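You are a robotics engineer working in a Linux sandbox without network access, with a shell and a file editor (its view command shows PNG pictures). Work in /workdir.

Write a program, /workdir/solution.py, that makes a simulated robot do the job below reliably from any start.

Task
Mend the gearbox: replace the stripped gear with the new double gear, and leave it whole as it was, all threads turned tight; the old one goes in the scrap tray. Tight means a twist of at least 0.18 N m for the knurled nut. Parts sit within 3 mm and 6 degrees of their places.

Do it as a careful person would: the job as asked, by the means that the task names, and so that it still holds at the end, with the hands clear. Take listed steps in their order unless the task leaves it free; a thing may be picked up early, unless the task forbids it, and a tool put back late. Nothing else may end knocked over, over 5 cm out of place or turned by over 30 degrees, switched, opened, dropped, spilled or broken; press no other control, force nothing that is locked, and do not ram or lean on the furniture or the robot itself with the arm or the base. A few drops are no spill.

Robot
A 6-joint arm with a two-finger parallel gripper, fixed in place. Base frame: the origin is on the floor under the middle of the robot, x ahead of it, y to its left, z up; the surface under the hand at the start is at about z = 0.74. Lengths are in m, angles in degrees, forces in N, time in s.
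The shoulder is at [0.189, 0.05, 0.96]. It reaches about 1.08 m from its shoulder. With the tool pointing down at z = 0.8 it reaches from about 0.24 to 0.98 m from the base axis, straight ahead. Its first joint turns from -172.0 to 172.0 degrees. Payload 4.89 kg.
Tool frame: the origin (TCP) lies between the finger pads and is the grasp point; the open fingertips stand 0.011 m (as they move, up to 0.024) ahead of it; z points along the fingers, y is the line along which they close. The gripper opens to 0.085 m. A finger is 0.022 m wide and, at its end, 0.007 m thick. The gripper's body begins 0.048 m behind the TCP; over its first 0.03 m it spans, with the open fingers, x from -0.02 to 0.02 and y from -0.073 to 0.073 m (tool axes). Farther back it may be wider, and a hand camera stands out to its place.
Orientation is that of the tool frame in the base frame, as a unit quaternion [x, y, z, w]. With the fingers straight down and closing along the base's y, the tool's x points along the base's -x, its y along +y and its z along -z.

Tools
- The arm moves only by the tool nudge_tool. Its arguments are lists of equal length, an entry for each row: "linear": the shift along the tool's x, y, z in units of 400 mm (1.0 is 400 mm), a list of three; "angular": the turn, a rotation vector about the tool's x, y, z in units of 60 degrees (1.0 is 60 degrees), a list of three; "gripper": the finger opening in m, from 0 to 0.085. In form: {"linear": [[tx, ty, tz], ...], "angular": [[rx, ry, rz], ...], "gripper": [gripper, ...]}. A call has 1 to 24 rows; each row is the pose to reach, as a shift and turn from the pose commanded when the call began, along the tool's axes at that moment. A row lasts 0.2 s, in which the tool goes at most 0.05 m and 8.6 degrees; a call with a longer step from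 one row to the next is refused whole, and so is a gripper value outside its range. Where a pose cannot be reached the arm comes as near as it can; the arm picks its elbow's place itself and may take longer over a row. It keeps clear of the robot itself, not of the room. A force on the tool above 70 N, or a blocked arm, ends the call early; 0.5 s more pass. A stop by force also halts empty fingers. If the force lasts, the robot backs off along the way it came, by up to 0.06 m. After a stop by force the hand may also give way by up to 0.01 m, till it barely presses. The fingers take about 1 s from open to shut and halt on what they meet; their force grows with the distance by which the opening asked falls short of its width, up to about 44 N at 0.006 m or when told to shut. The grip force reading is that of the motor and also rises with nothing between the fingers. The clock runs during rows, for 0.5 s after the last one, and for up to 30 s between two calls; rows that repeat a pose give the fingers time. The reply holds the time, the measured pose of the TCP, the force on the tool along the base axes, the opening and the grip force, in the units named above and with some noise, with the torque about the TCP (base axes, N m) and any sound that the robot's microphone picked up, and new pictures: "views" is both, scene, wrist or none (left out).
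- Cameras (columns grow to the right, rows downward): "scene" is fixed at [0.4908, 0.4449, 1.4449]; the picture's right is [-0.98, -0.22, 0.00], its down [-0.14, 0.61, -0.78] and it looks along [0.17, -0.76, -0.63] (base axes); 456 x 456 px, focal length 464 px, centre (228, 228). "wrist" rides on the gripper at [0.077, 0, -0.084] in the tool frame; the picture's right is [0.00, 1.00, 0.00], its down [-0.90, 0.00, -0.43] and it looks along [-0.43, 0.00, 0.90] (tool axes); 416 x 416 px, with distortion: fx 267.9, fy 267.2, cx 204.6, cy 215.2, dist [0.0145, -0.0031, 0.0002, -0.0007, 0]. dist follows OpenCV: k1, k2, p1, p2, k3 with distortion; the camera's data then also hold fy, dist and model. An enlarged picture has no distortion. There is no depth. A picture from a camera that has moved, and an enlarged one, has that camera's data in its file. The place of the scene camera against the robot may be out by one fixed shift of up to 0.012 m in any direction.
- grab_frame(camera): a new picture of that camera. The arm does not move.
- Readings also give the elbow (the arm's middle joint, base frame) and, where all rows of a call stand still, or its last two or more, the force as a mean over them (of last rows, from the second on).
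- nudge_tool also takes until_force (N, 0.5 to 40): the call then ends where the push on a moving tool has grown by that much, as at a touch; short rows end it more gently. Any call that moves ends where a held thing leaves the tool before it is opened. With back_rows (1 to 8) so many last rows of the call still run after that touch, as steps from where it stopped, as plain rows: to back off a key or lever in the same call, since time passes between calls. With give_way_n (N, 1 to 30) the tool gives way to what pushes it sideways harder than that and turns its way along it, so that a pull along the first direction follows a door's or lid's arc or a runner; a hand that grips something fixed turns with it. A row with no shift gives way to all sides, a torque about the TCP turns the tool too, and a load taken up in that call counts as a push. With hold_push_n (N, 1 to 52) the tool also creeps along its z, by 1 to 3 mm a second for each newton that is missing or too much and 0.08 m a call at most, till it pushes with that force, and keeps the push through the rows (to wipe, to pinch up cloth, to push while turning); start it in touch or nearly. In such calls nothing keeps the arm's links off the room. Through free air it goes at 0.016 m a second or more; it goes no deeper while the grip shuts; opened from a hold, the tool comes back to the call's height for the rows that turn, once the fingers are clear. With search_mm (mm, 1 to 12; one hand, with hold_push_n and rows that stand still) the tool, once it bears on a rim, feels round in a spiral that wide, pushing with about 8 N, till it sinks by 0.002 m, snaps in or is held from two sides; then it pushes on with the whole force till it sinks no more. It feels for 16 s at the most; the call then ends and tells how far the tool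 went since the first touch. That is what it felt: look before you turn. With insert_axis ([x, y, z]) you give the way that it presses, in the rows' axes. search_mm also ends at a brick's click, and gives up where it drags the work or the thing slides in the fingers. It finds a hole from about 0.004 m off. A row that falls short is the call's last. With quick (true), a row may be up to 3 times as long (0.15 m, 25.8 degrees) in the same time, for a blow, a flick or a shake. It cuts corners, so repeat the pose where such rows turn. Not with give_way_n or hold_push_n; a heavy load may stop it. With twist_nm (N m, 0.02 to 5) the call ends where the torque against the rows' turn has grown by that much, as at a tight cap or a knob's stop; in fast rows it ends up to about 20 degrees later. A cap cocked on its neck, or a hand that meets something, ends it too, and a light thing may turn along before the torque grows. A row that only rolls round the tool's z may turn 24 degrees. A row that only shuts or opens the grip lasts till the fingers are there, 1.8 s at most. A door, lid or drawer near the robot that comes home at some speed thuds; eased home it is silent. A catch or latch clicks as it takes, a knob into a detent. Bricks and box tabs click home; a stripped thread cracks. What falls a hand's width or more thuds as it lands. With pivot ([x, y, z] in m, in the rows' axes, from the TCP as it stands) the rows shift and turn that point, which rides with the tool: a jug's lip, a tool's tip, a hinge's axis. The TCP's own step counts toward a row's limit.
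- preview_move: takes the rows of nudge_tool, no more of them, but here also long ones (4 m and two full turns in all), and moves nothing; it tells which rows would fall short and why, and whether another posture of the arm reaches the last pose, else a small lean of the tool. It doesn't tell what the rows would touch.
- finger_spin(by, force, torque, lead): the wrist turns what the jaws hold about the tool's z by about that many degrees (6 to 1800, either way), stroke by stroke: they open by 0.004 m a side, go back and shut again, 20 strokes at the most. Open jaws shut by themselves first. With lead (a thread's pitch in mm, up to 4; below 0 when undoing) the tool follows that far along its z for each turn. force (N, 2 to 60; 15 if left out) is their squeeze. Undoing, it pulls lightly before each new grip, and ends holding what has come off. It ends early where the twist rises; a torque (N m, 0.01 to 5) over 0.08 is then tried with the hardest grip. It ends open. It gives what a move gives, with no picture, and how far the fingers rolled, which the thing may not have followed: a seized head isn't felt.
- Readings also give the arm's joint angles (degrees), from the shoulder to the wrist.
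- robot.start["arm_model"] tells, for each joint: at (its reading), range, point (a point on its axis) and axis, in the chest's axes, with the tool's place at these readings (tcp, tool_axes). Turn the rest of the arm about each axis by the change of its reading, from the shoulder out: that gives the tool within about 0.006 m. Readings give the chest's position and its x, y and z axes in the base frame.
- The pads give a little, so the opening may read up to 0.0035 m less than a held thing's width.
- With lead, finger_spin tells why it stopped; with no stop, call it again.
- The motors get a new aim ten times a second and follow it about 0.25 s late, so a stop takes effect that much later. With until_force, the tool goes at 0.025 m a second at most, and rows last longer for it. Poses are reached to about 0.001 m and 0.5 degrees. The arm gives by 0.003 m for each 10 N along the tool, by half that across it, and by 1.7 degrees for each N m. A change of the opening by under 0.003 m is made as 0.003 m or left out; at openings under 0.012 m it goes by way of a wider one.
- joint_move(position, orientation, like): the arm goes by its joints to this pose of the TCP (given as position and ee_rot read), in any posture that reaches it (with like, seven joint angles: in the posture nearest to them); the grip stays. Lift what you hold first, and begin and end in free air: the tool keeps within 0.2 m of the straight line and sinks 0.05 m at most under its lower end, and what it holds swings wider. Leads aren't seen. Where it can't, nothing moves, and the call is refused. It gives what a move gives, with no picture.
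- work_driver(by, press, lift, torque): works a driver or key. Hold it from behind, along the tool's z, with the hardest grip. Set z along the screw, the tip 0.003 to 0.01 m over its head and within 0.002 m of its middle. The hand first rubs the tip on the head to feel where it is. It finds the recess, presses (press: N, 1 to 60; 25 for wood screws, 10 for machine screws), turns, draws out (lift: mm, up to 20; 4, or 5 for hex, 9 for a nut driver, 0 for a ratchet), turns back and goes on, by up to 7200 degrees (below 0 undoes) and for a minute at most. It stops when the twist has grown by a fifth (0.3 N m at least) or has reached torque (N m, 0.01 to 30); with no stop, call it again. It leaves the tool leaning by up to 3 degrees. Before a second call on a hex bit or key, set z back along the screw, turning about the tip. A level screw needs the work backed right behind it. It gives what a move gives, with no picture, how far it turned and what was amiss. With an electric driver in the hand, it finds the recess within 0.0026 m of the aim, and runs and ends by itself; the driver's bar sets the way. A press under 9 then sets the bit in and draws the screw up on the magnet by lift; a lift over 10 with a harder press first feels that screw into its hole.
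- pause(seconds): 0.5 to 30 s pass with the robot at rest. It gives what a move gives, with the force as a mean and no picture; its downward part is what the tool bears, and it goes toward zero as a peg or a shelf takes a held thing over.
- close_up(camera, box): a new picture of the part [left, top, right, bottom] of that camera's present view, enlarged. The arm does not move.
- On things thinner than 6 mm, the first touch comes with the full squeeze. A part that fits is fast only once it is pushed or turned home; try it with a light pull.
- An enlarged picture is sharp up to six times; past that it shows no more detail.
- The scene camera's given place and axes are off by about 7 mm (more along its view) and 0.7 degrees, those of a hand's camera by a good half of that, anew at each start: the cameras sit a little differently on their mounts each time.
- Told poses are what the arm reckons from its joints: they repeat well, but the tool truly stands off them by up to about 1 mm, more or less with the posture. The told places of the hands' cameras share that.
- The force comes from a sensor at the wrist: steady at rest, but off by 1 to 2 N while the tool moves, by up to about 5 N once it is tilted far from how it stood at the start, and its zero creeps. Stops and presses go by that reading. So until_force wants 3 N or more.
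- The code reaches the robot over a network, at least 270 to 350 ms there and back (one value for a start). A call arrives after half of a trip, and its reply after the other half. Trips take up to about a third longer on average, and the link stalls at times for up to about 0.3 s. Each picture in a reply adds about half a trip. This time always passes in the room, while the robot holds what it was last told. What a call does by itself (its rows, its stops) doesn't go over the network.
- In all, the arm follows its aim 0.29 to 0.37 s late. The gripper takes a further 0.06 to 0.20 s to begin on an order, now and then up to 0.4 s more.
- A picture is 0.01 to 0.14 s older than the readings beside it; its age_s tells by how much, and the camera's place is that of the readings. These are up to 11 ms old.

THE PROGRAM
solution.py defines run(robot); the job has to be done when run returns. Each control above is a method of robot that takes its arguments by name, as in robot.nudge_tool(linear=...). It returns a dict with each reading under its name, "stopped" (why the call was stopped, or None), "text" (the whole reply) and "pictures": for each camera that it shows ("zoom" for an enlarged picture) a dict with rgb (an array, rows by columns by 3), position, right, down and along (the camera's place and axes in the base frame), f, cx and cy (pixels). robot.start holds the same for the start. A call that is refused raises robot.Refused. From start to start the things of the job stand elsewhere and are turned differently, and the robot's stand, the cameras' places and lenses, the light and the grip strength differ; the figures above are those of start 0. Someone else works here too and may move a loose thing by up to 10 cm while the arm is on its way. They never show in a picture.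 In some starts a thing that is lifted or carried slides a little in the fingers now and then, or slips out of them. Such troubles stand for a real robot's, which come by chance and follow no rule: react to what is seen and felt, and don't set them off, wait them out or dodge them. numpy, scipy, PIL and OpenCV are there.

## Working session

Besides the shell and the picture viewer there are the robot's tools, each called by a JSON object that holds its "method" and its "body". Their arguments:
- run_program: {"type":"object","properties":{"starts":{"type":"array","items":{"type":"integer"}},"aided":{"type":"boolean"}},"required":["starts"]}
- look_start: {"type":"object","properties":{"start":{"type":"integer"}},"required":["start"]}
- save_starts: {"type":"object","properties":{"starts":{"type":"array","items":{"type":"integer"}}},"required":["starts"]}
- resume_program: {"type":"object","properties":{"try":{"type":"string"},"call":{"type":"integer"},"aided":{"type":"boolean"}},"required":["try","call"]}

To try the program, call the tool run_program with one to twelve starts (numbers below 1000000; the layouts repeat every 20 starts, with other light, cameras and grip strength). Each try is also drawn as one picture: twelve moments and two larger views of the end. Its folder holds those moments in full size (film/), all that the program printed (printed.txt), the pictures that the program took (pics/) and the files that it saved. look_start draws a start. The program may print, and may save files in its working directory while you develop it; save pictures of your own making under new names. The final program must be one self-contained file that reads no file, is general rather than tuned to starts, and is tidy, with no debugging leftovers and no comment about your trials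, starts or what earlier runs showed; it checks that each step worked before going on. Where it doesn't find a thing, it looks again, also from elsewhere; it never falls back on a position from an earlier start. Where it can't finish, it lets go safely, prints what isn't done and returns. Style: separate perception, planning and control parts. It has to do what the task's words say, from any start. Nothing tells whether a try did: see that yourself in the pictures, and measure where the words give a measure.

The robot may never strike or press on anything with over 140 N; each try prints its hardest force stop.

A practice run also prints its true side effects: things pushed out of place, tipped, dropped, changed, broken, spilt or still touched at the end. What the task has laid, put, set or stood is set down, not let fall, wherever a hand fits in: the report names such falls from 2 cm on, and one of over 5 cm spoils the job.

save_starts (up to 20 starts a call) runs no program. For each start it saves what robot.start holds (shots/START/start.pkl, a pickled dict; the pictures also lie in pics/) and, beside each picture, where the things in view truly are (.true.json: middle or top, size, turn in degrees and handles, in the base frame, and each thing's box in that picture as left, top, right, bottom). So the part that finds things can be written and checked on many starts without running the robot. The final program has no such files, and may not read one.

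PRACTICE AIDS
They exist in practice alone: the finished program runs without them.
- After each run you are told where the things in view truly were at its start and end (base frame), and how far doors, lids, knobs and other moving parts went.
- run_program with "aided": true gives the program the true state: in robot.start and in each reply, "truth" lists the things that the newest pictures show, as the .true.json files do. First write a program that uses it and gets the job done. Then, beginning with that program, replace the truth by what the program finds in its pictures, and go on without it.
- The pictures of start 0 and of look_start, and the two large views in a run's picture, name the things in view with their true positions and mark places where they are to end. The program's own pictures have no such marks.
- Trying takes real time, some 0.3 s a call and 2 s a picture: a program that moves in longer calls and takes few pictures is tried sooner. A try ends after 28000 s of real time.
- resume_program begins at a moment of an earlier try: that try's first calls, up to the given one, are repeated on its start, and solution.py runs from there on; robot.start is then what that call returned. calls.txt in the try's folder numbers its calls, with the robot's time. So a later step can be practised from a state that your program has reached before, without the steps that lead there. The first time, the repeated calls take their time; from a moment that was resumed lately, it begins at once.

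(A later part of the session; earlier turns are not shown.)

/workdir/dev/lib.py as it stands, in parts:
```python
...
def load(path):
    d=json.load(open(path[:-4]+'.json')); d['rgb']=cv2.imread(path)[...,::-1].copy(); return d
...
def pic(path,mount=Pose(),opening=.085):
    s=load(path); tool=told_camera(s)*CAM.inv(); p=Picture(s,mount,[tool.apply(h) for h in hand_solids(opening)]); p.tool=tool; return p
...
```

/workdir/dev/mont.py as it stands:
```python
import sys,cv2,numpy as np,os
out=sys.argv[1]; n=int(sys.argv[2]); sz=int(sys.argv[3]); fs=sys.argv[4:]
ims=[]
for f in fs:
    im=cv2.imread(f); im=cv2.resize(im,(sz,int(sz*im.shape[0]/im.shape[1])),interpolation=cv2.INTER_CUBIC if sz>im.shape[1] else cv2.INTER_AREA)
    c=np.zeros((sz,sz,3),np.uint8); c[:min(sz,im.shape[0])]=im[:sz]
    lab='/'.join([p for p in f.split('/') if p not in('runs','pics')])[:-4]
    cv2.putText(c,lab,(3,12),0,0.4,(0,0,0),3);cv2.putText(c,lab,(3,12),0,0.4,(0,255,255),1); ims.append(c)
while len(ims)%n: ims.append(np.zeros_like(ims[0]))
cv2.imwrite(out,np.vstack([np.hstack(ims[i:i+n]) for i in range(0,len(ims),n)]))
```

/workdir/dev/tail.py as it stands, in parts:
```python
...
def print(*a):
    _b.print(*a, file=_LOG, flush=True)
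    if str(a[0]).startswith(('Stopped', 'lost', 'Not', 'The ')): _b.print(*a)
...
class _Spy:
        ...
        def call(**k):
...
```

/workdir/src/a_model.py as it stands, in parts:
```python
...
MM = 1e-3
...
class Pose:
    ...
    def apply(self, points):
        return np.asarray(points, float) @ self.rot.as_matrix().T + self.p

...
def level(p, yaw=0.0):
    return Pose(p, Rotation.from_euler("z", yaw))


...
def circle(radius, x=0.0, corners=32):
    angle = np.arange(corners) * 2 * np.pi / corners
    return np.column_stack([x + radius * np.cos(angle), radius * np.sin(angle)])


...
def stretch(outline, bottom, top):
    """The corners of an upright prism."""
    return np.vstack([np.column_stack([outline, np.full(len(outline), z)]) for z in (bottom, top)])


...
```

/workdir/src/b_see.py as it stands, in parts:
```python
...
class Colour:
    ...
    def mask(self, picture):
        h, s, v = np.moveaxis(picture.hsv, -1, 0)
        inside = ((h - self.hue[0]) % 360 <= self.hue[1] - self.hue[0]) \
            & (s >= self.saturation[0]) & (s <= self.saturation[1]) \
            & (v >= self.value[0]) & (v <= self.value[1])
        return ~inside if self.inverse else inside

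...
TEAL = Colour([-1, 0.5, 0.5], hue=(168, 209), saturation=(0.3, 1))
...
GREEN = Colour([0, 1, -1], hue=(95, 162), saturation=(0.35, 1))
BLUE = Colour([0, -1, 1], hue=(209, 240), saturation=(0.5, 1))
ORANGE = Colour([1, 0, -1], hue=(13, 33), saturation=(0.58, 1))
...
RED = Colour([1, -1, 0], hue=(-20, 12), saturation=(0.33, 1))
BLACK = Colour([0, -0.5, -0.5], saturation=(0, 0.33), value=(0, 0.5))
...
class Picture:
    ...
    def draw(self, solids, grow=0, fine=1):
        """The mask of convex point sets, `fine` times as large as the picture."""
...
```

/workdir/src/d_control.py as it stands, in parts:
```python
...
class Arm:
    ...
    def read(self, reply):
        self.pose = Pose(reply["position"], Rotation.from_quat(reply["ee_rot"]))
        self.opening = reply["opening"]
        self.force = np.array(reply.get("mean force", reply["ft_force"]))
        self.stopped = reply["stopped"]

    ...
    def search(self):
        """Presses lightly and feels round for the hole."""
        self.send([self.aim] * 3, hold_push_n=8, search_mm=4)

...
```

```bash
cd /workdir && sed -n '/step 8/,$p' runs/014_start2/log.txt | cut -c1-190 | grep -v -E "TRUE (gearbox|bearing|scrap|stripped|knurled)" | head -75; echo; grep -E "fit.*(DOUBLE|OUTPUT)|held|TRUE double" runs/014_start2/log.txt | cut -c1-150 | head -40
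```

```text
== step 8 fit the output gear after call 184 real 837
  > put_back output gear
  > put_back_once output gear
  > pick_from_board output gear
   #185 t828 nudge  -> [ 734.1 -498.3  863.1] yaw149.7 F[ 0.1  0.4 -0.7] Tz0.03 o30.4 
   #186 t830 nudge  -> [ 734.  -498.4  844.6] yaw149.6 F[ 0.6  0.1 -0.5] Tz0.03 o30.4 
  > sight output gear
    fit19 #187 OUTPUT_SHAPE q0.94 [ 732.72 -498.77  749.93] yaw 1.13 tilt [0.   0.01] | d [-0.24  0.19 -0.09]
   #188 t832 nudge  -> [ 732.6 -498.8  830.1] yaw149.6 F[ 0.6  0.3 -0.8] Tz0.04 o30.4 
      TRUE output gear (0.724, -0.549, 0.763) -91.0 1 
   #189 t836 nudge {'until_force': 5.0} -> [ 732.7 -499.   785. ] yaw149.6 F[ 0.5 -0.5 -0.6] Tz0.01 o30.4 
      TRUE output gear (0.72, -0.569, 0.763) -95.0 0 
   #190 t838 nudge  -> [ 732.7 -499.   785.2] yaw149.6 F[ 0.64 -0.5  -0.59] Tz0.02 o0.0 
   #191 t840 nudge  -> [ 732.6 -499.1  785.2] yaw149.6 F[ 0.63 -0.5  -0.57] Tz0.02 o29.9 
   #192 t842 nudge  -> [ 732.7 -498.9  845.3] yaw149.6 F[ 0.7 -0.1 -1.4] Tz-0.01 o29.9 
   #193 t843 nudge  -> [ 732.7 -498.9  845. ] yaw149.6 F[ 0.9 -0.3 -1.2] Tz0.01 o29.9 
  > sight output gear
  > find output gear
   #195 t846 nudge  -> [ 733.  -498.3  863.2] yaw149.6 F[ 0.9  0.3 -0.9] Tz0.01 o85.1 
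   #196 t848 nudge  -> [ 632.6 -482.1 1127.1] yaw179.9 F[ 0.7  0.2 -1.1] Tz-0.01 o85.1 
   #198 t852 nudge  -> [ 720.1 -568.2  863.7] yaw179.8 F[ 0.4 -0.2 -0.2] Tz0.03 o29.7 
   #199 t854 nudge  -> [ 719.9 -568.3  845.3] yaw179.8 F[ 0.7 -0.2 -1. ] Tz0.02 o29.7 
  > sight output gear
    fit20 #200 OUTPUT_SHAPE q0.97 [ 718.97 -568.27  749.92] yaw -4.74 tilt [ 0.   -0.02] | d [ 0.21  0.81 -0.11]
   #201 t856 nudge  -> [ 719.1 -568.7  829.4] yaw179.8 F[ 0.8 -0.1 -0.3] Tz0.04 o29.7 
   #202 t860 nudge {'until_force': 5.0} -> [ 718.9 -568.6  785. ] yaw-179.7 F[ 0.9  0.1 -0.1] Tz0.03 o29.7 
   #203 t862 nudge  -> [ 719.  -568.6  785.2] yaw-179.7 F[ 0.6  -0.06  0.14] Tz0.04 o14.1 
   #204 t864 nudge  -> [ 719.  -568.6  809.9] yaw-179.7 F[ 0.6  0.5 -1.4] Tz0.01 o14.1 
      TRUE output gear (0.72, -0.569, 0.788) -95.0 0 rel [-1. -0. 22.]
  > sight_gearbox
   #205 t866 nudge  -> [ 719.3 -568.3  875.8] yaw-179.7 F[ 0.7  0.3 -1.7] Tz0.02 o14.1 
      TRUE output gear (0.72, -0.568, 0.854) -95.0 0 rel [-1.  0. 22.]
   #206 t870 nudge  -> [ 714.9 -505.8  875.3] yaw89.8 F[ 1.  -0.5 -1.1] Tz0.03 o14.1 
      TRUE output gear (0.715, -0.507, 0.853) 175.0 0 rel [-1.  0. 22.]
   #207 t871 nudge  -> [ 714.8 -506.2  867.2] yaw89.8 F[ 1.1 -0.2 -1.1] Tz0.04 o14.1 
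      TRUE output gear (0.715, -0.507, 0.845) 175.0 0 rel [-1.  0. 22.]
    fit21 #208 PLATE_SHAPE q1.00 [ 633.49 -498.7   785.03] yaw 89.64 tilt [ 0. -0.] | d [0.35 0.19 0.  ]
  > check_grip
    fit22 #209 OUTPUT_SHAPE q0.97 [ 713.66 -506.92  831.89] yaw -95.43 tilt [ 0.13 -0.27] | d [-1.09 -0.91 -0.14]
    fit23 #209 OUTPUT_SHAPE q0.98 [ 713.66 -506.85  832.03] yaw -95.42 tilt [ 0.09 -0.2 ] | d [ 0.    0.07 -0.  ]
    held True [ -0.6    1.09 -35.17] yaw 174.74 tilt [-0.29 -0.01]
  > slide_on output gear 
   #210 t874 nudge  -> [ 714.8 -506.2  875. ] yaw89.8 F[ 0.8 -0.5 -1.6] Tz0.01 o14.1 
   #211 t876 nudge  -> [ 634.3 -465.1  875.2] yaw94.1 F[ 1.  -0.2 -0.9] Tz0.02 o14.1 
      TRUE output gear (0.635, -0.466, 0.853) 179.0 0 rel [-1.  1. 22.]
   #212 t878 nudge  -> [ 634.8 -465.3  859.6] yaw94.1 F[ 0.5  0.2 -0.6] Tz0.03 o14.1 
      TRUE output gear (0.635, -0.466, 0.838) 179.0 0 rel [-1.  0. 22.]
   #213 t882 nudge {'until_force': 7.0, 'give_way_n': 2} -> [ 634.9 -464.6  843.1] yaw94.1 F[1.  0.9 0.3] Tz0.05 o14.1 stopped in row 16: FORCE
      TRUE output gear (0.635, -0.466, 0.821) 179.0 0 rel [-1.  0. 22.]
   #214 t884 nudge {'until_force': 7.0, 'give_way_n': 2} -> [ 634.9 -464.6  843. ] yaw94.1 F[1.  0.2 0. ] Tz0.05 o14.1 stopped in row 4: FORCE
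      TRUE output gear (0.635, -0.466, 0.821) 179.0 1 rel [-1.  0. 22.]
   #215 t885 nudge  -> [ 634.7 -464.5  844.8] yaw94.1 F[ 1.  -0.3 -1.5] Tz0.05 o14.1 
      TRUE output gear (0.635, -0.466, 0.823) 179.0 1 rel [-1.  0. 22.]
   #216 t886 nudge  -> [ 634.7 -464.5  844.8] yaw98.8 F[ 1.1 -0.6 -1.3] Tz0.04 o14.1 
      TRUE output gear (0.635, -0.466, 0.823) -177.0 1 rel [-1.  0. 22.]
   #217 t888 nudge {'until_force': 7.0, 'give_way_n': 2} -> [ 635.1 -464.9  842.7] yaw98.8 F[ 1.2 -0.3 -0.4] Tz0.04 o14.1 stopped in row 6: FORCE
      TRUE output gear (0.635, -0.466, 0.821) -177.0 1 rel [-1. -0. 22.]
   #218 t890 nudge  -> [ 634.9 -464.9  844.5] yaw98.8 F[ 1.4 -0.3 -1.1] Tz0.02 o14.1 
   #219 t891 nudge  -> [ 635.  -464.7  845.2] yaw103.2 F[ 1.1  0.2 -1.3] Tz0.02 o14.1 
      TRUE output gear (0.635, -0.466, 0.823) -172.0 1 rel [-1. -0. 22.]
   #220 t893 nudge {'until_force': 7.0, 'give_way_n': 2} -> [ 635.2 -464.8  842.8] yaw103.2 F[ 1.2  0.3 -0.2] Tz0.04 o14.1 stopped in row 6: FORCE
      TRUE double gear (0.635, -0.496, 0.798) -71.0 1 rel [-30.  -7.  45.]
      TRUE output gear (0.635, -0.466, 0.82) -172.0 1 rel [-1. -0. 23.]
   #221 t894 nudge  -> [ 635.  -464.7  844.6] yaw103.2 F[ 1.   0.3 -1.6] Tz0.03 o14.1 
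      TRUE double gear (0.635, -0.497, 0.798) -71.0 0 rel [-31.  -7.  47.]
      TRUE output gear (0.635, -0.466, 0.822) -172.0 1 rel [-1. -0. 23.]
   #222 t896 nudge  -> [ 634.9 -464.3  844.5] yaw108.2 F[ 0.7  1.6 -1.7] Tz0.02 o14.1 
      TRUE output gear (0.635, -0.466, 0.822) -167.0 1 rel [-2. -0. 23.]
   #223 t898 nudge {'until_force': 7.0, 'give_way_n': 2} -> [ 635.2 -464.2  842.6] yaw108.2 F[0.7 0.6 0.1] Tz0.03 o14.1 stopped in row 6: FORCE
      TRUE output gear (0.636, -0.466, 0.82) -167.0 1 rel [-2.  0. 23.]
   #224 t899 nudge  -> [ 635.  -464.4  844.7] yaw108.2 F[ 0.7 -0.3 -1.2] Tz0.02 o14.1 
   #225 t900 nudge  -> [ 635.  -464.5  844.7] yaw113.1 F[ 0.6 -0.3 -1.1] Tz0.02 o14.1 
      TRUE output gear (0.636, -0.466, 0.822) -162.0 1 rel [-2.  0. 23.]
   #226 t902 nudge {'until_force': 7.0, 'give_way_n': 2} -> [ 635.3 -464.4  842.6] yaw113.1 F[0.8 0.  0.5] Tz0.03 o14.1 stopped in row 6: FORCE
      TRUE output gear (0.636, -0.466, 0.82) -162.0 1 rel [-2.  0. 23.]

      TRUE double gear (0.683, -0.711, 0.76) -56.0 0 
   #25 t242 finge {'by': -720, 'force': 30, 'torque': 1.0, 'lead': -1.0} -> [ 635.  -572.6  857.8] yaw-89.9 F[0.1 0.3 0. ] Tz0.01 o26.0 fingers rolled
   #45 t488 finge {'by': -720, 'force': 30, 'torque': 1.0, 'lead': -1.0} -> [ 634.6 -427.3  858.6] yaw-71.0 F[ 0.4  0.4 -0.5] Tz0.01 o26.0 fingers rol
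    fit7 #110 DOUBLE_SHAPE q0.97 [ 681.68 -710.01  749.92] yaw -7.39 tilt [ 0.   -0.01] | d [ 0.36  0.51 -0.1 ]
      TRUE double gear (0.683, -0.711, 0.785) -56.0 0 rel [-1. -0. 25.]
      TRUE double gear (0.68, -0.706, 0.85) -56.0 0 rel [-0.  0. 25.]
      TRUE double gear (0.633, -0.483, 1.102) -1.0 8 rel [-0. -0. 25.]
      TRUE double gear (0.573, -0.3, 0.85) 0.0 0 rel [-1.  0. 25.]
      TRUE double gear (0.573, -0.3, 0.795) 0.0 0 rel [-1.  0. 25.]
      TRUE double gear (0.574, -0.3, 0.771) 0.0 0 rel [-1.  0. 25.]
      TRUE double gear (0.574, -0.3, 0.76) 0.0 0 rel [-1.  0. 25.]
    fit8 #127 DOUBLE_SHAPE q0.94 [ 572.66 -299.99  749.95] yaw -6.99 tilt [ 0. -0.] | d [ 0.06  0.2  -0.08]
      TRUE double gear (0.574, -0.3, 0.784) 0.0 0 rel [-1. -0. 24.]
      TRUE double gear (0.574, -0.3, 0.85) 0.0 0 rel [-2.  0. 24.]
      TRUE double gear (0.622, -0.26, 0.85) -1.0 1 rel [-2.  0. 24.]
      TRUE double gear (0.622, -0.26, 0.844) -1.0 1 rel [-2. -0. 24.]
      TRUE double gear (0.633, -0.483, 1.103) -1.0 1 rel [-2.  0. 24.]
      TRUE double gear (0.558, -0.514, 0.873) -89.0 1 rel [-2. -0. 24.]
    fit11 #141 DOUBLE_SHAPE q0.98 [ 557.39 -513.62  862.74] yaw -96.10 tilt [-0.58 -0.14] | d [-0.87 -0.65 -0.39]
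    fit12 #141 DOUBLE_SHAPE q0.99 [ 557.36 -513.38  863.12] yaw -96.10 tilt [-0.59 -0.05] | d [-0.03  0.24 -0.01]
    held True [ -0.9    0.92 -33.77] yaw 171.95 tilt [-0.12  0.35]
      TRUE double gear (0.634, -0.504, 0.85) -88.0 0 rel [-2. -0. 23.]
      TRUE double gear (0.634, -0.504, 0.835) -88.0 0 rel [-2.  0. 23.]
      TRUE double gear (0.634, -0.504, 0.826) -88.0 0 rel [-2.  1. 23.]
   #146 t742 nudge {'hold_push_n': 8, 'search_mm': 4} -> [ 634.4 -495.   821.3] yaw94.8 F[0.72 1.2  5.77] Tz0.04 o22.9 the tool went since the first t
      TRUE double gear (0.635, -0.497, 0.798) -86.0 1 rel [-2.  0. 23.]
      TRUE double gear (0.635, -0.497, 0.829) -86.0 1 rel [-2. -0. 24.]
      TRUE double gear (0.635, -0.497, 0.851) -86.0 1 rel [-2.  1. 23.]
      TRUE double gear (0.565, -0.507, 0.85) -91.0 1 rel [-1.  1. 24.]
      TRUE double gear (0.564, -0.507, 0.844) -91.0 1 rel [-1. -0. 24.]
    fit14 #153 DOUBLE_SHAPE q0.98 [ 563.37 -506.69  833.64] yaw -98.21 tilt [ 0.08 -0.69] | d [ 0.29  0.01 -0.29]
    fit15 #153 DOUBLE_SHAPE q0.99 [ 563.36 -506.52  833.92] yaw -98.23 tilt [ 0.1  -0.61] | d [-0.02  0.17 -0.  ]
    held True [ -0.73   0.65 -33.78] yaw 171.94 tilt [-0.61  0.06]
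      TRUE double gear (0.564, -0.507, 0.85) -91.0 1 rel [-1. -0. 24.]
      TRUE double gear (0.634, -0.503, 0.85) -85.0 0 rel [-1.  0. 24.]
      TRUE double gear (0.634, -0.503, 0.835) -86.0 0 rel [-1.  0. 24.]
      TRUE double gear (0.634, -0.503, 0.828) -86.0 1 rel [-1.  1. 24.]
      TRUE double gear (0.633, -0.503, 0.826) -86.0 1 rel [-1. -0. 24.]
   #160 t776 nudge {'hold_push_n': 8, 'search_mm': 4} -> [ 634.2 -495.2  821.3] yaw96.6 F[0.81 2.13 5.71] Tz0.04 o22.9 the tool went since the first t
      TRUE double gear (0.635, -0.497, 0.798) -84.0 0 rel [-2.  1. 23.]
```

```bash
cd /workdir && cat > dev/ev.py <<'EOF'
"""events in aided logs: slides in hand, slips, things moved, searches"""
import sys,re,glob,numpy as np
for d in sorted(glob.glob(f'/workdir/runs/{sys.argv[1]}_start*'),key=lambda x:int(x.split('start')[1])):
    print('---',d.split('/')[-1]); last={}; call=''; fn=''
    for l in open(d+'/log.txt'):
        if l.startswith('   #'): call=l.split()[0]+' '+l.split()[1]+' '+l.split()[2]; 
        if l.startswith('  >'): fn=l[4:].strip()
        if 'left the tool' in l or 'search_mm' in l or l.startswith(('Stopped','Traceback','lost','note')): print('  ',fn,'|',l.strip()[:130])
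        m=re.match(r'\s+TRUE (.*?) \((.*?)\) (\S+) (\S+) (?:rel \[(.*)\])?',l)
        if m:
            n=m.group(1); c=np.array(eval(m.group(2))); rel=np.array(m.group(5).split(),float) if m.group(5) else None; tilt=float(m.group(4))
            if rel is not None and np.abs(rel[:2]).max()<12 and rel[2]<40:
                if n in last and last[n] is not None and 'finge' not in call and (np.abs(rel-last[n][0]).max()>2.5 or abs(tilt-last[n][1])>3) and int(call.split()[0][1:])-last[n][2]<6: print('   slide',n,call,fn,last[n][:2],'->',rel,tilt)
                last[n]=(rel,tilt,int(call.split()[0][1:]))
EOF
python3 dev/ev.py 014
```

```text
--- 014_start1
--- 014_start2
   slide double gear #116 t664 nudge survey (array([-0.,  0., 25.]), 0.0) -> [-0. -0. 25.] 8.0
   slide double gear #118 t674 nudge set_down (array([-0., -0., 25.]), 8.0) -> [-1.  0. 25.] 0.0
   slide_on new double gear | #146 t742 nudge {'hold_push_n': 8, 'search_mm': 4} -> [ 634.4 -495.   821.3] yaw94.8 F[0.72 1.2  5.77] Tz0.04 o22.9 the tool went 
   slide_on new double gear | #160 t776 nudge {'hold_push_n': 8, 'search_mm': 4} -> [ 634.2 -495.2  821.3] yaw96.6 F[0.81 2.13 5.71] Tz0.04 o22.9 the tool went 
   slide_on new double gear | #173 t807 nudge {'hold_push_n': 8, 'search_mm': 4} -> [ 634.5 -495.5  829.1] yaw99.8 F[0.65 1.75 6.05] Tz0.02 o22.9 the tool went 
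   slide output gear #244 t932 nudge slide_on output gear (array([-1., -0., 23.]), 1.0) -> [-1.  1. 22.] 7.0
   slide output gear #245 t934 nudge slide_on output gear (array([-1.,  1., 22.]), 7.0) -> [-2.  0. 22.] 11.0
   slide output gear #246 t936 nudge slide_on output gear (array([-2.,  0., 22.]), 11.0) -> [-1.  0. 22.] 18.0
   slide output gear #267 t970 nudge set_down (array([-1., -0., 22.]), 17.0) -> [-1.  1. 22.] 1.0
   slide output gear #293 t1018 nudge slide_on output gear (array([-0.,  1., 22.]), 13.0) -> [-1.  0. 22.] 18.0
   slide output gear #308 t1043 nudge set_down (array([-1.,  1., 22.]), 16.0) -> [-1.  0. 22.] 0.0
   draw_off output gear | Stopped: the output gear does not go on. Not done: fit the output gear; fit the bridge; tighten the first nut; tighten the second 
--- 014_start3
   survey | Stopped: the gearbox is not to be seen. Not done: fit the bridge; tighten the first nut; tighten the second nut.
--- 014_start4
   survey | Stopped: the gearbox could not be measured. Not done: measure the gearbox; take off the first nut; take off the second nut; take o
--- 014_start5
   slide double gear #118 t685 nudge survey (array([ 1., -0., 26.]), 0.0) -> [ 1.  1. 25.] 12.0
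   slide double gear #120 t694 nudge set_down (array([ 1.,  1., 25.]), 12.0) -> [ 1. -0. 26.] 0.0
--- 014_start6
   set_down | #50 t530 nudge  -> [ 540.7 -469.3  867.9] yaw114.8 F[-0.5 -0.1 -0.1] Tz0.02 o0.0 stopped in row 9: the held thing left the tool; t
   lost | lost knurled nut
   set_down | #79 t608 nudge  -> [ 736.7 -552.3  820.2] yaw90.2 F[-1.3 -0.1  0.3] Tz0.02 o0.0 stopped in row 4: the held thing left the tool; th
   lost | lost output gear
   slide double gear #112 t689 nudge survey (array([ 0., -0., 25.]), 0.0) -> [-1. -1. 25.] 4.0
   slide double gear #114 t699 nudge set_down (array([-1., -1., 25.]), 4.0) -> [-0. -0. 25.] 0.0
   sight_gearbox | #217 t1073 nudge  -> [ 526.9 -552.3  865.6] yaw149.6 F[-0.8 -0.3 -0.6] Tz0.00 o0.0 stopped in row 4: the held thing left the tool;
   lost | lost knurled nut
   sight knurled nut | Stopped: the knurled nut could not be picked up. Not done: tighten the second nut.
--- 014_start7
--- 014_start8
   slide double gear #117 t682 nudge survey (array([ 1., -0., 27.]), 0.0) -> [ 2. -0. 27.] 24.0
   slide double gear #119 t692 nudge set_down (array([ 1., -0., 27.]), 24.0) -> [ 1. -0. 27.] 0.0
--- 014_start9
   survey | Stopped: the gearbox is not to be seen. Not done: take off the first nut; take off the second nut; take off the bridge; take off t
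--- 014_start10
   unscrew knurled nut | Stopped: the nut does not come off. Not done: take off the second nut; take off the bridge; take off the output gear; put the stri
--- 014_start11
   slide double gear #118 t676 nudge sight_gearbox (array([ 1.,  0., 24.]), 0.0) -> [ 1. -0. 24.] 4.0
   slide double gear #121 t680 nudge set_down (array([-0., -0., 24.]), 4.0) -> [ 0. -1. 25.] 0.0
   slide double gear #122 t682 nudge set_down (array([ 0., -1., 25.]), 0.0) -> [ 1. -0. 22.] 2.0
--- 014_start12
```

```bash
cd /workdir && ls runs/014_start6/pics/*zoom.png | tail -22 | head -6; python3 dev/mont.py dev/m.png 3 430 $(ls runs/014_start6/pics/*zoom.png | tail -24 | head -3) $(ls runs/014_start3/pics/*zoom.png | tail -6); sed -n '/step 9/,$p' runs/014_start3/log.txt | grep -E "fit|>" | grep -v nudge | cut -c1-150
```

```text
runs/014_start6/pics/255_zoom.png
runs/014_start6/pics/258_zoom.png
runs/014_start6/pics/261_zoom.png
runs/014_start6/pics/264_zoom.png
runs/014_start6/pics/267_zoom.png
runs/014_start6/pics/271_zoom.png
== step 9 fit the bridge after call 143 real 735
  > put_back bearing bridge
  > put_back_once bearing bridge
  > pick_from_board bearing bridge
  > sight bearing bridge
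    fit15 #146 BRIDGE_SHAPE q0.94 [ 633.5  -643.71  750.25] yaw 0.18 tilt [ 0.06 -0.  ] | d [-1.02 -0.46  0.02]
  > sight_gearbox
    fit16 #153 PLATE_SHAPE q0.35 [ 637.53 -398.25  785.23] yaw -89.82 tilt [ 0. -0.] | d [ 2.55 -0.16  0.  ]
  > survey
    fit17 #157 PLATE_SHAPE q0.05 [ 457.07 -577.35  785.23] yaw -95.94 tilt [-0. -0.] | d [0.07 0.65 0.  ]
  > survey
    fit18 #161 PLATE_SHAPE q0.05 [ 452.79 -583.9   785.23] yaw -93.52 tilt [-0. -0.] | d [ 1.79 -3.9   0.  ]
  > survey
Stopped: the gearbox is not to be seen. Not done: fit the bridge; tighten the first nut; tighten the second nut.
```

View /workdir/dev/m.png

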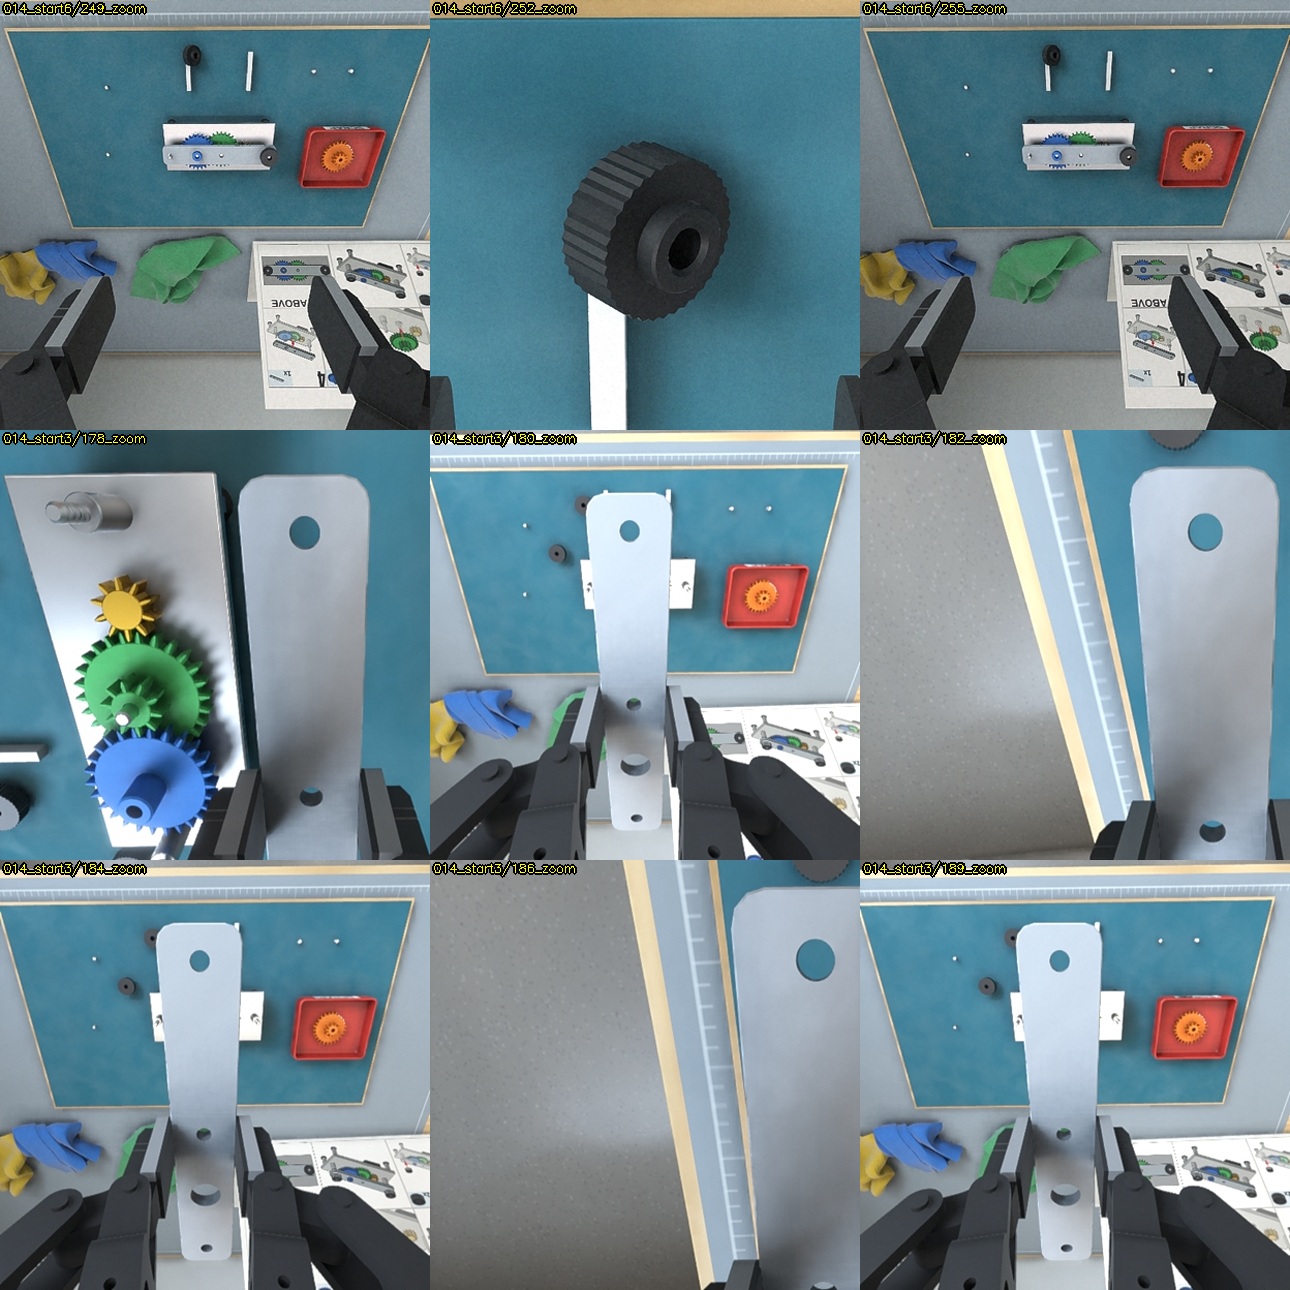

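```bash
cd /workdir
cat > dev/t5.py <<'EOF'
exec(open('/workdir/dev/lib.py').read())
import glob,re
d=pickle.load(open('/workdir/shots/0/start.pkl','rb')); m=d['arm_model']
np.set_printoptions(precision=3)
for k in m: print(k,np.array(m[k]))
np.set_printoptions(precision=0)
def hsv(c): h=cv2.cvtColor(np.float32(c).reshape(1,1,3)/255,cv2.COLOR_RGB2HSV)[0,0]; return '%3.0f %.2f %.2f'%tuple(h)
for s in range(1,13):
    f=sorted(glob.glob(f'/workdir/runs/014_start{s}/pics/*zoom.png'))[1]; p=pic(f)
    T=TEAL.mask(p)&p.clear; t=np.median(p.rgb[T],0)
    log=open(f'/workdir/runs/014_start{s}/log.txt').read()
    out=[]
    for name,col,r in(('output gear',BLUE,27),('double gear',GREEN,26),('stripped gear',ORANGE,27),('scrap tray',RED,40),('knurled nut',BLACK,12)):
        c=np.array(eval(re.search(f'TRUE {name} (\(.*?\))',log).group(1)))
        mk=p.draw([level(c).apply(stretch(circle(r*MM),0,0))],grow=3)&col.mask(p)
        out.append(hsv(np.median(p.rgb[mk],0))+' n%3d'%mk.sum())
    h=p.hsv[T]; print(s,t,hsv(t),np.percentile(h[:,0],[1,99]),'|',' | '.join(out))
EOF
python3 dev/t5.py
```

```text
at [-68.69  14.72   0.    84.09  98.76  89.95 -68.67]
range [[-170.  170.]
 [ -95.  112.]
 [   0.    0.]
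 [   2.  164.]
 [ -66.  273.]
 [-170.  170.]
 [-175.  175.]]
point [[ 0.06   0.     0.   ]
 [ 0.189  0.05   0.   ]
 [ 0.189  0.05   0.   ]
 [ 0.106 -0.098  0.411]
 [ 0.246 -0.459  0.351]
 [ 0.365 -0.413  0.351]
 [ 0.401 -0.506  0.251]]
axis [[ 0.     0.     1.   ]
 [ 0.932  0.363  0.   ]
 [ 0.     0.     0.   ]
 [ 0.932  0.363  0.   ]
 [-0.932 -0.363  0.   ]
 [-0.363  0.932  0.001]
 [ 0.001  0.001 -1.   ]]
slides [False False False False False False False]
tcp [ 0.401 -0.506  0.109]
tool_axes [[-1.     0.001 -0.001]
 [ 0.001  1.     0.001]
 [ 0.001  0.001 -1.   ]]
1 [ 58. 105. 121.] 195 0.52 0.47 [192. 199.] | 219 0.58 0.65 n132 | 133 0.54 0.58 n814 |  19 0.60 0.67 n 40 |   1 0.59 0.78 n2486 | 240 0.05 0.39 n295
2 [ 73. 126. 141.] 193 0.48 0.55 [188. 196.] | 220 0.56 0.73 n 73 | 129 0.52 0.67 n618 |  21 0.66 0.83 n 75 |   4 0.65 0.92 n2422 |  22 0.10 0.42 n214
3 [ 72. 134. 158.] 197 0.54 0.62 [192. 199.] | 218 0.64 0.80 n172 | 136 0.56 0.68 n646 |  23 0.68 0.82 n 80 |   2 0.64 0.88 n2344 | 240 0.01 0.35 n287
4 [ 55. 102. 121.] 197 0.55 0.47 [194. 201.] | 220 0.58 0.65 n100 | 137 0.57 0.54 n850 | nan nan nan n  0 |   1 0.58 0.76 n2409 | 216 0.10 0.40 n284
5 [ 60. 117. 144.] 199 0.58 0.56 [196. 204.] | 219 0.61 0.72 n204 | 140 0.59 0.65 n761 | nan nan nan n  0 | 356 0.49 0.77 n2824 | 214 0.18 0.47 n265
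6 [ 64. 118. 136.] 195 0.53 0.53 [191. 197.] | 218 0.63 0.71 n202 | 134 0.54 0.65 n866 |  21 0.65 0.76 n 91 |   2 0.63 0.79 n2451 | 216 0.05 0.36 n294
7 [ 53. 103. 122.] 197 0.57 0.48 [193. 199.] | 219 0.60 0.63 n158 | 137 0.58 0.57 n845 |  20 0.59 0.60 n 17 |   1 0.52 0.72 n2531 | 205 0.12 0.40 n277
8 [ 57. 108. 124.] 194 0.54 0.49 [189. 196.] | 215 0.69 0.66 n226 | 136 0.58 0.46 n733 |  23 0.73 0.73 n104 |   3 0.67 0.78 n2753 | 197 0.10 0.27 n290
9 [ 79. 142. 155.] 190 0.49 0.61 [185. 192.] | 215 0.51 0.85 n 29 | 130 0.52 0.78 n948 | nan nan nan n  0 |   5 0.57 1.00 n2419 | 147 0.05 0.37 n 48
10 [ 50.  93. 112.] 198 0.55 0.44 [195. 201.] | 219 0.68 0.58 n217 | 136 0.57 0.45 n671 |  19 0.65 0.56 n 82 |   0 0.61 0.70 n2292 | 218 0.11 0.30 n287
11 [ 61. 115. 135.] 196 0.55 0.53 [192. 198.] | 218 0.66 0.68 n203 | 136 0.56 0.60 n667 |  23 0.69 0.71 n 83 |   2 0.63 0.73 n2482 | 204 0.06 0.32 n301
12 [ 63. 119. 140.] 196 0.55 0.55 [193. 199.] | 218 0.66 0.70 n186 | 139 0.55 0.65 n948 |  22 0.65 0.72 n 78 |   2 0.62 0.76 n2387 | 216 0.06 0.34 n269/workdir/dev/t5.py:14: SyntaxWarning: invalid escape sequence '\('
  c=np.array(eval(re.search(f'TRUE {name} (\(.*?\))',log).group(1)))
numpy/_core/fromnumeric.py:3860: RuntimeWarning: Mean of empty slice.
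  return _methods._mean(a, axis=axis, dtype=dtype,
numpy/_core/_methods.py:136: RuntimeWarning: invalid value encountered in divide
  ret = um.true_divide(
```

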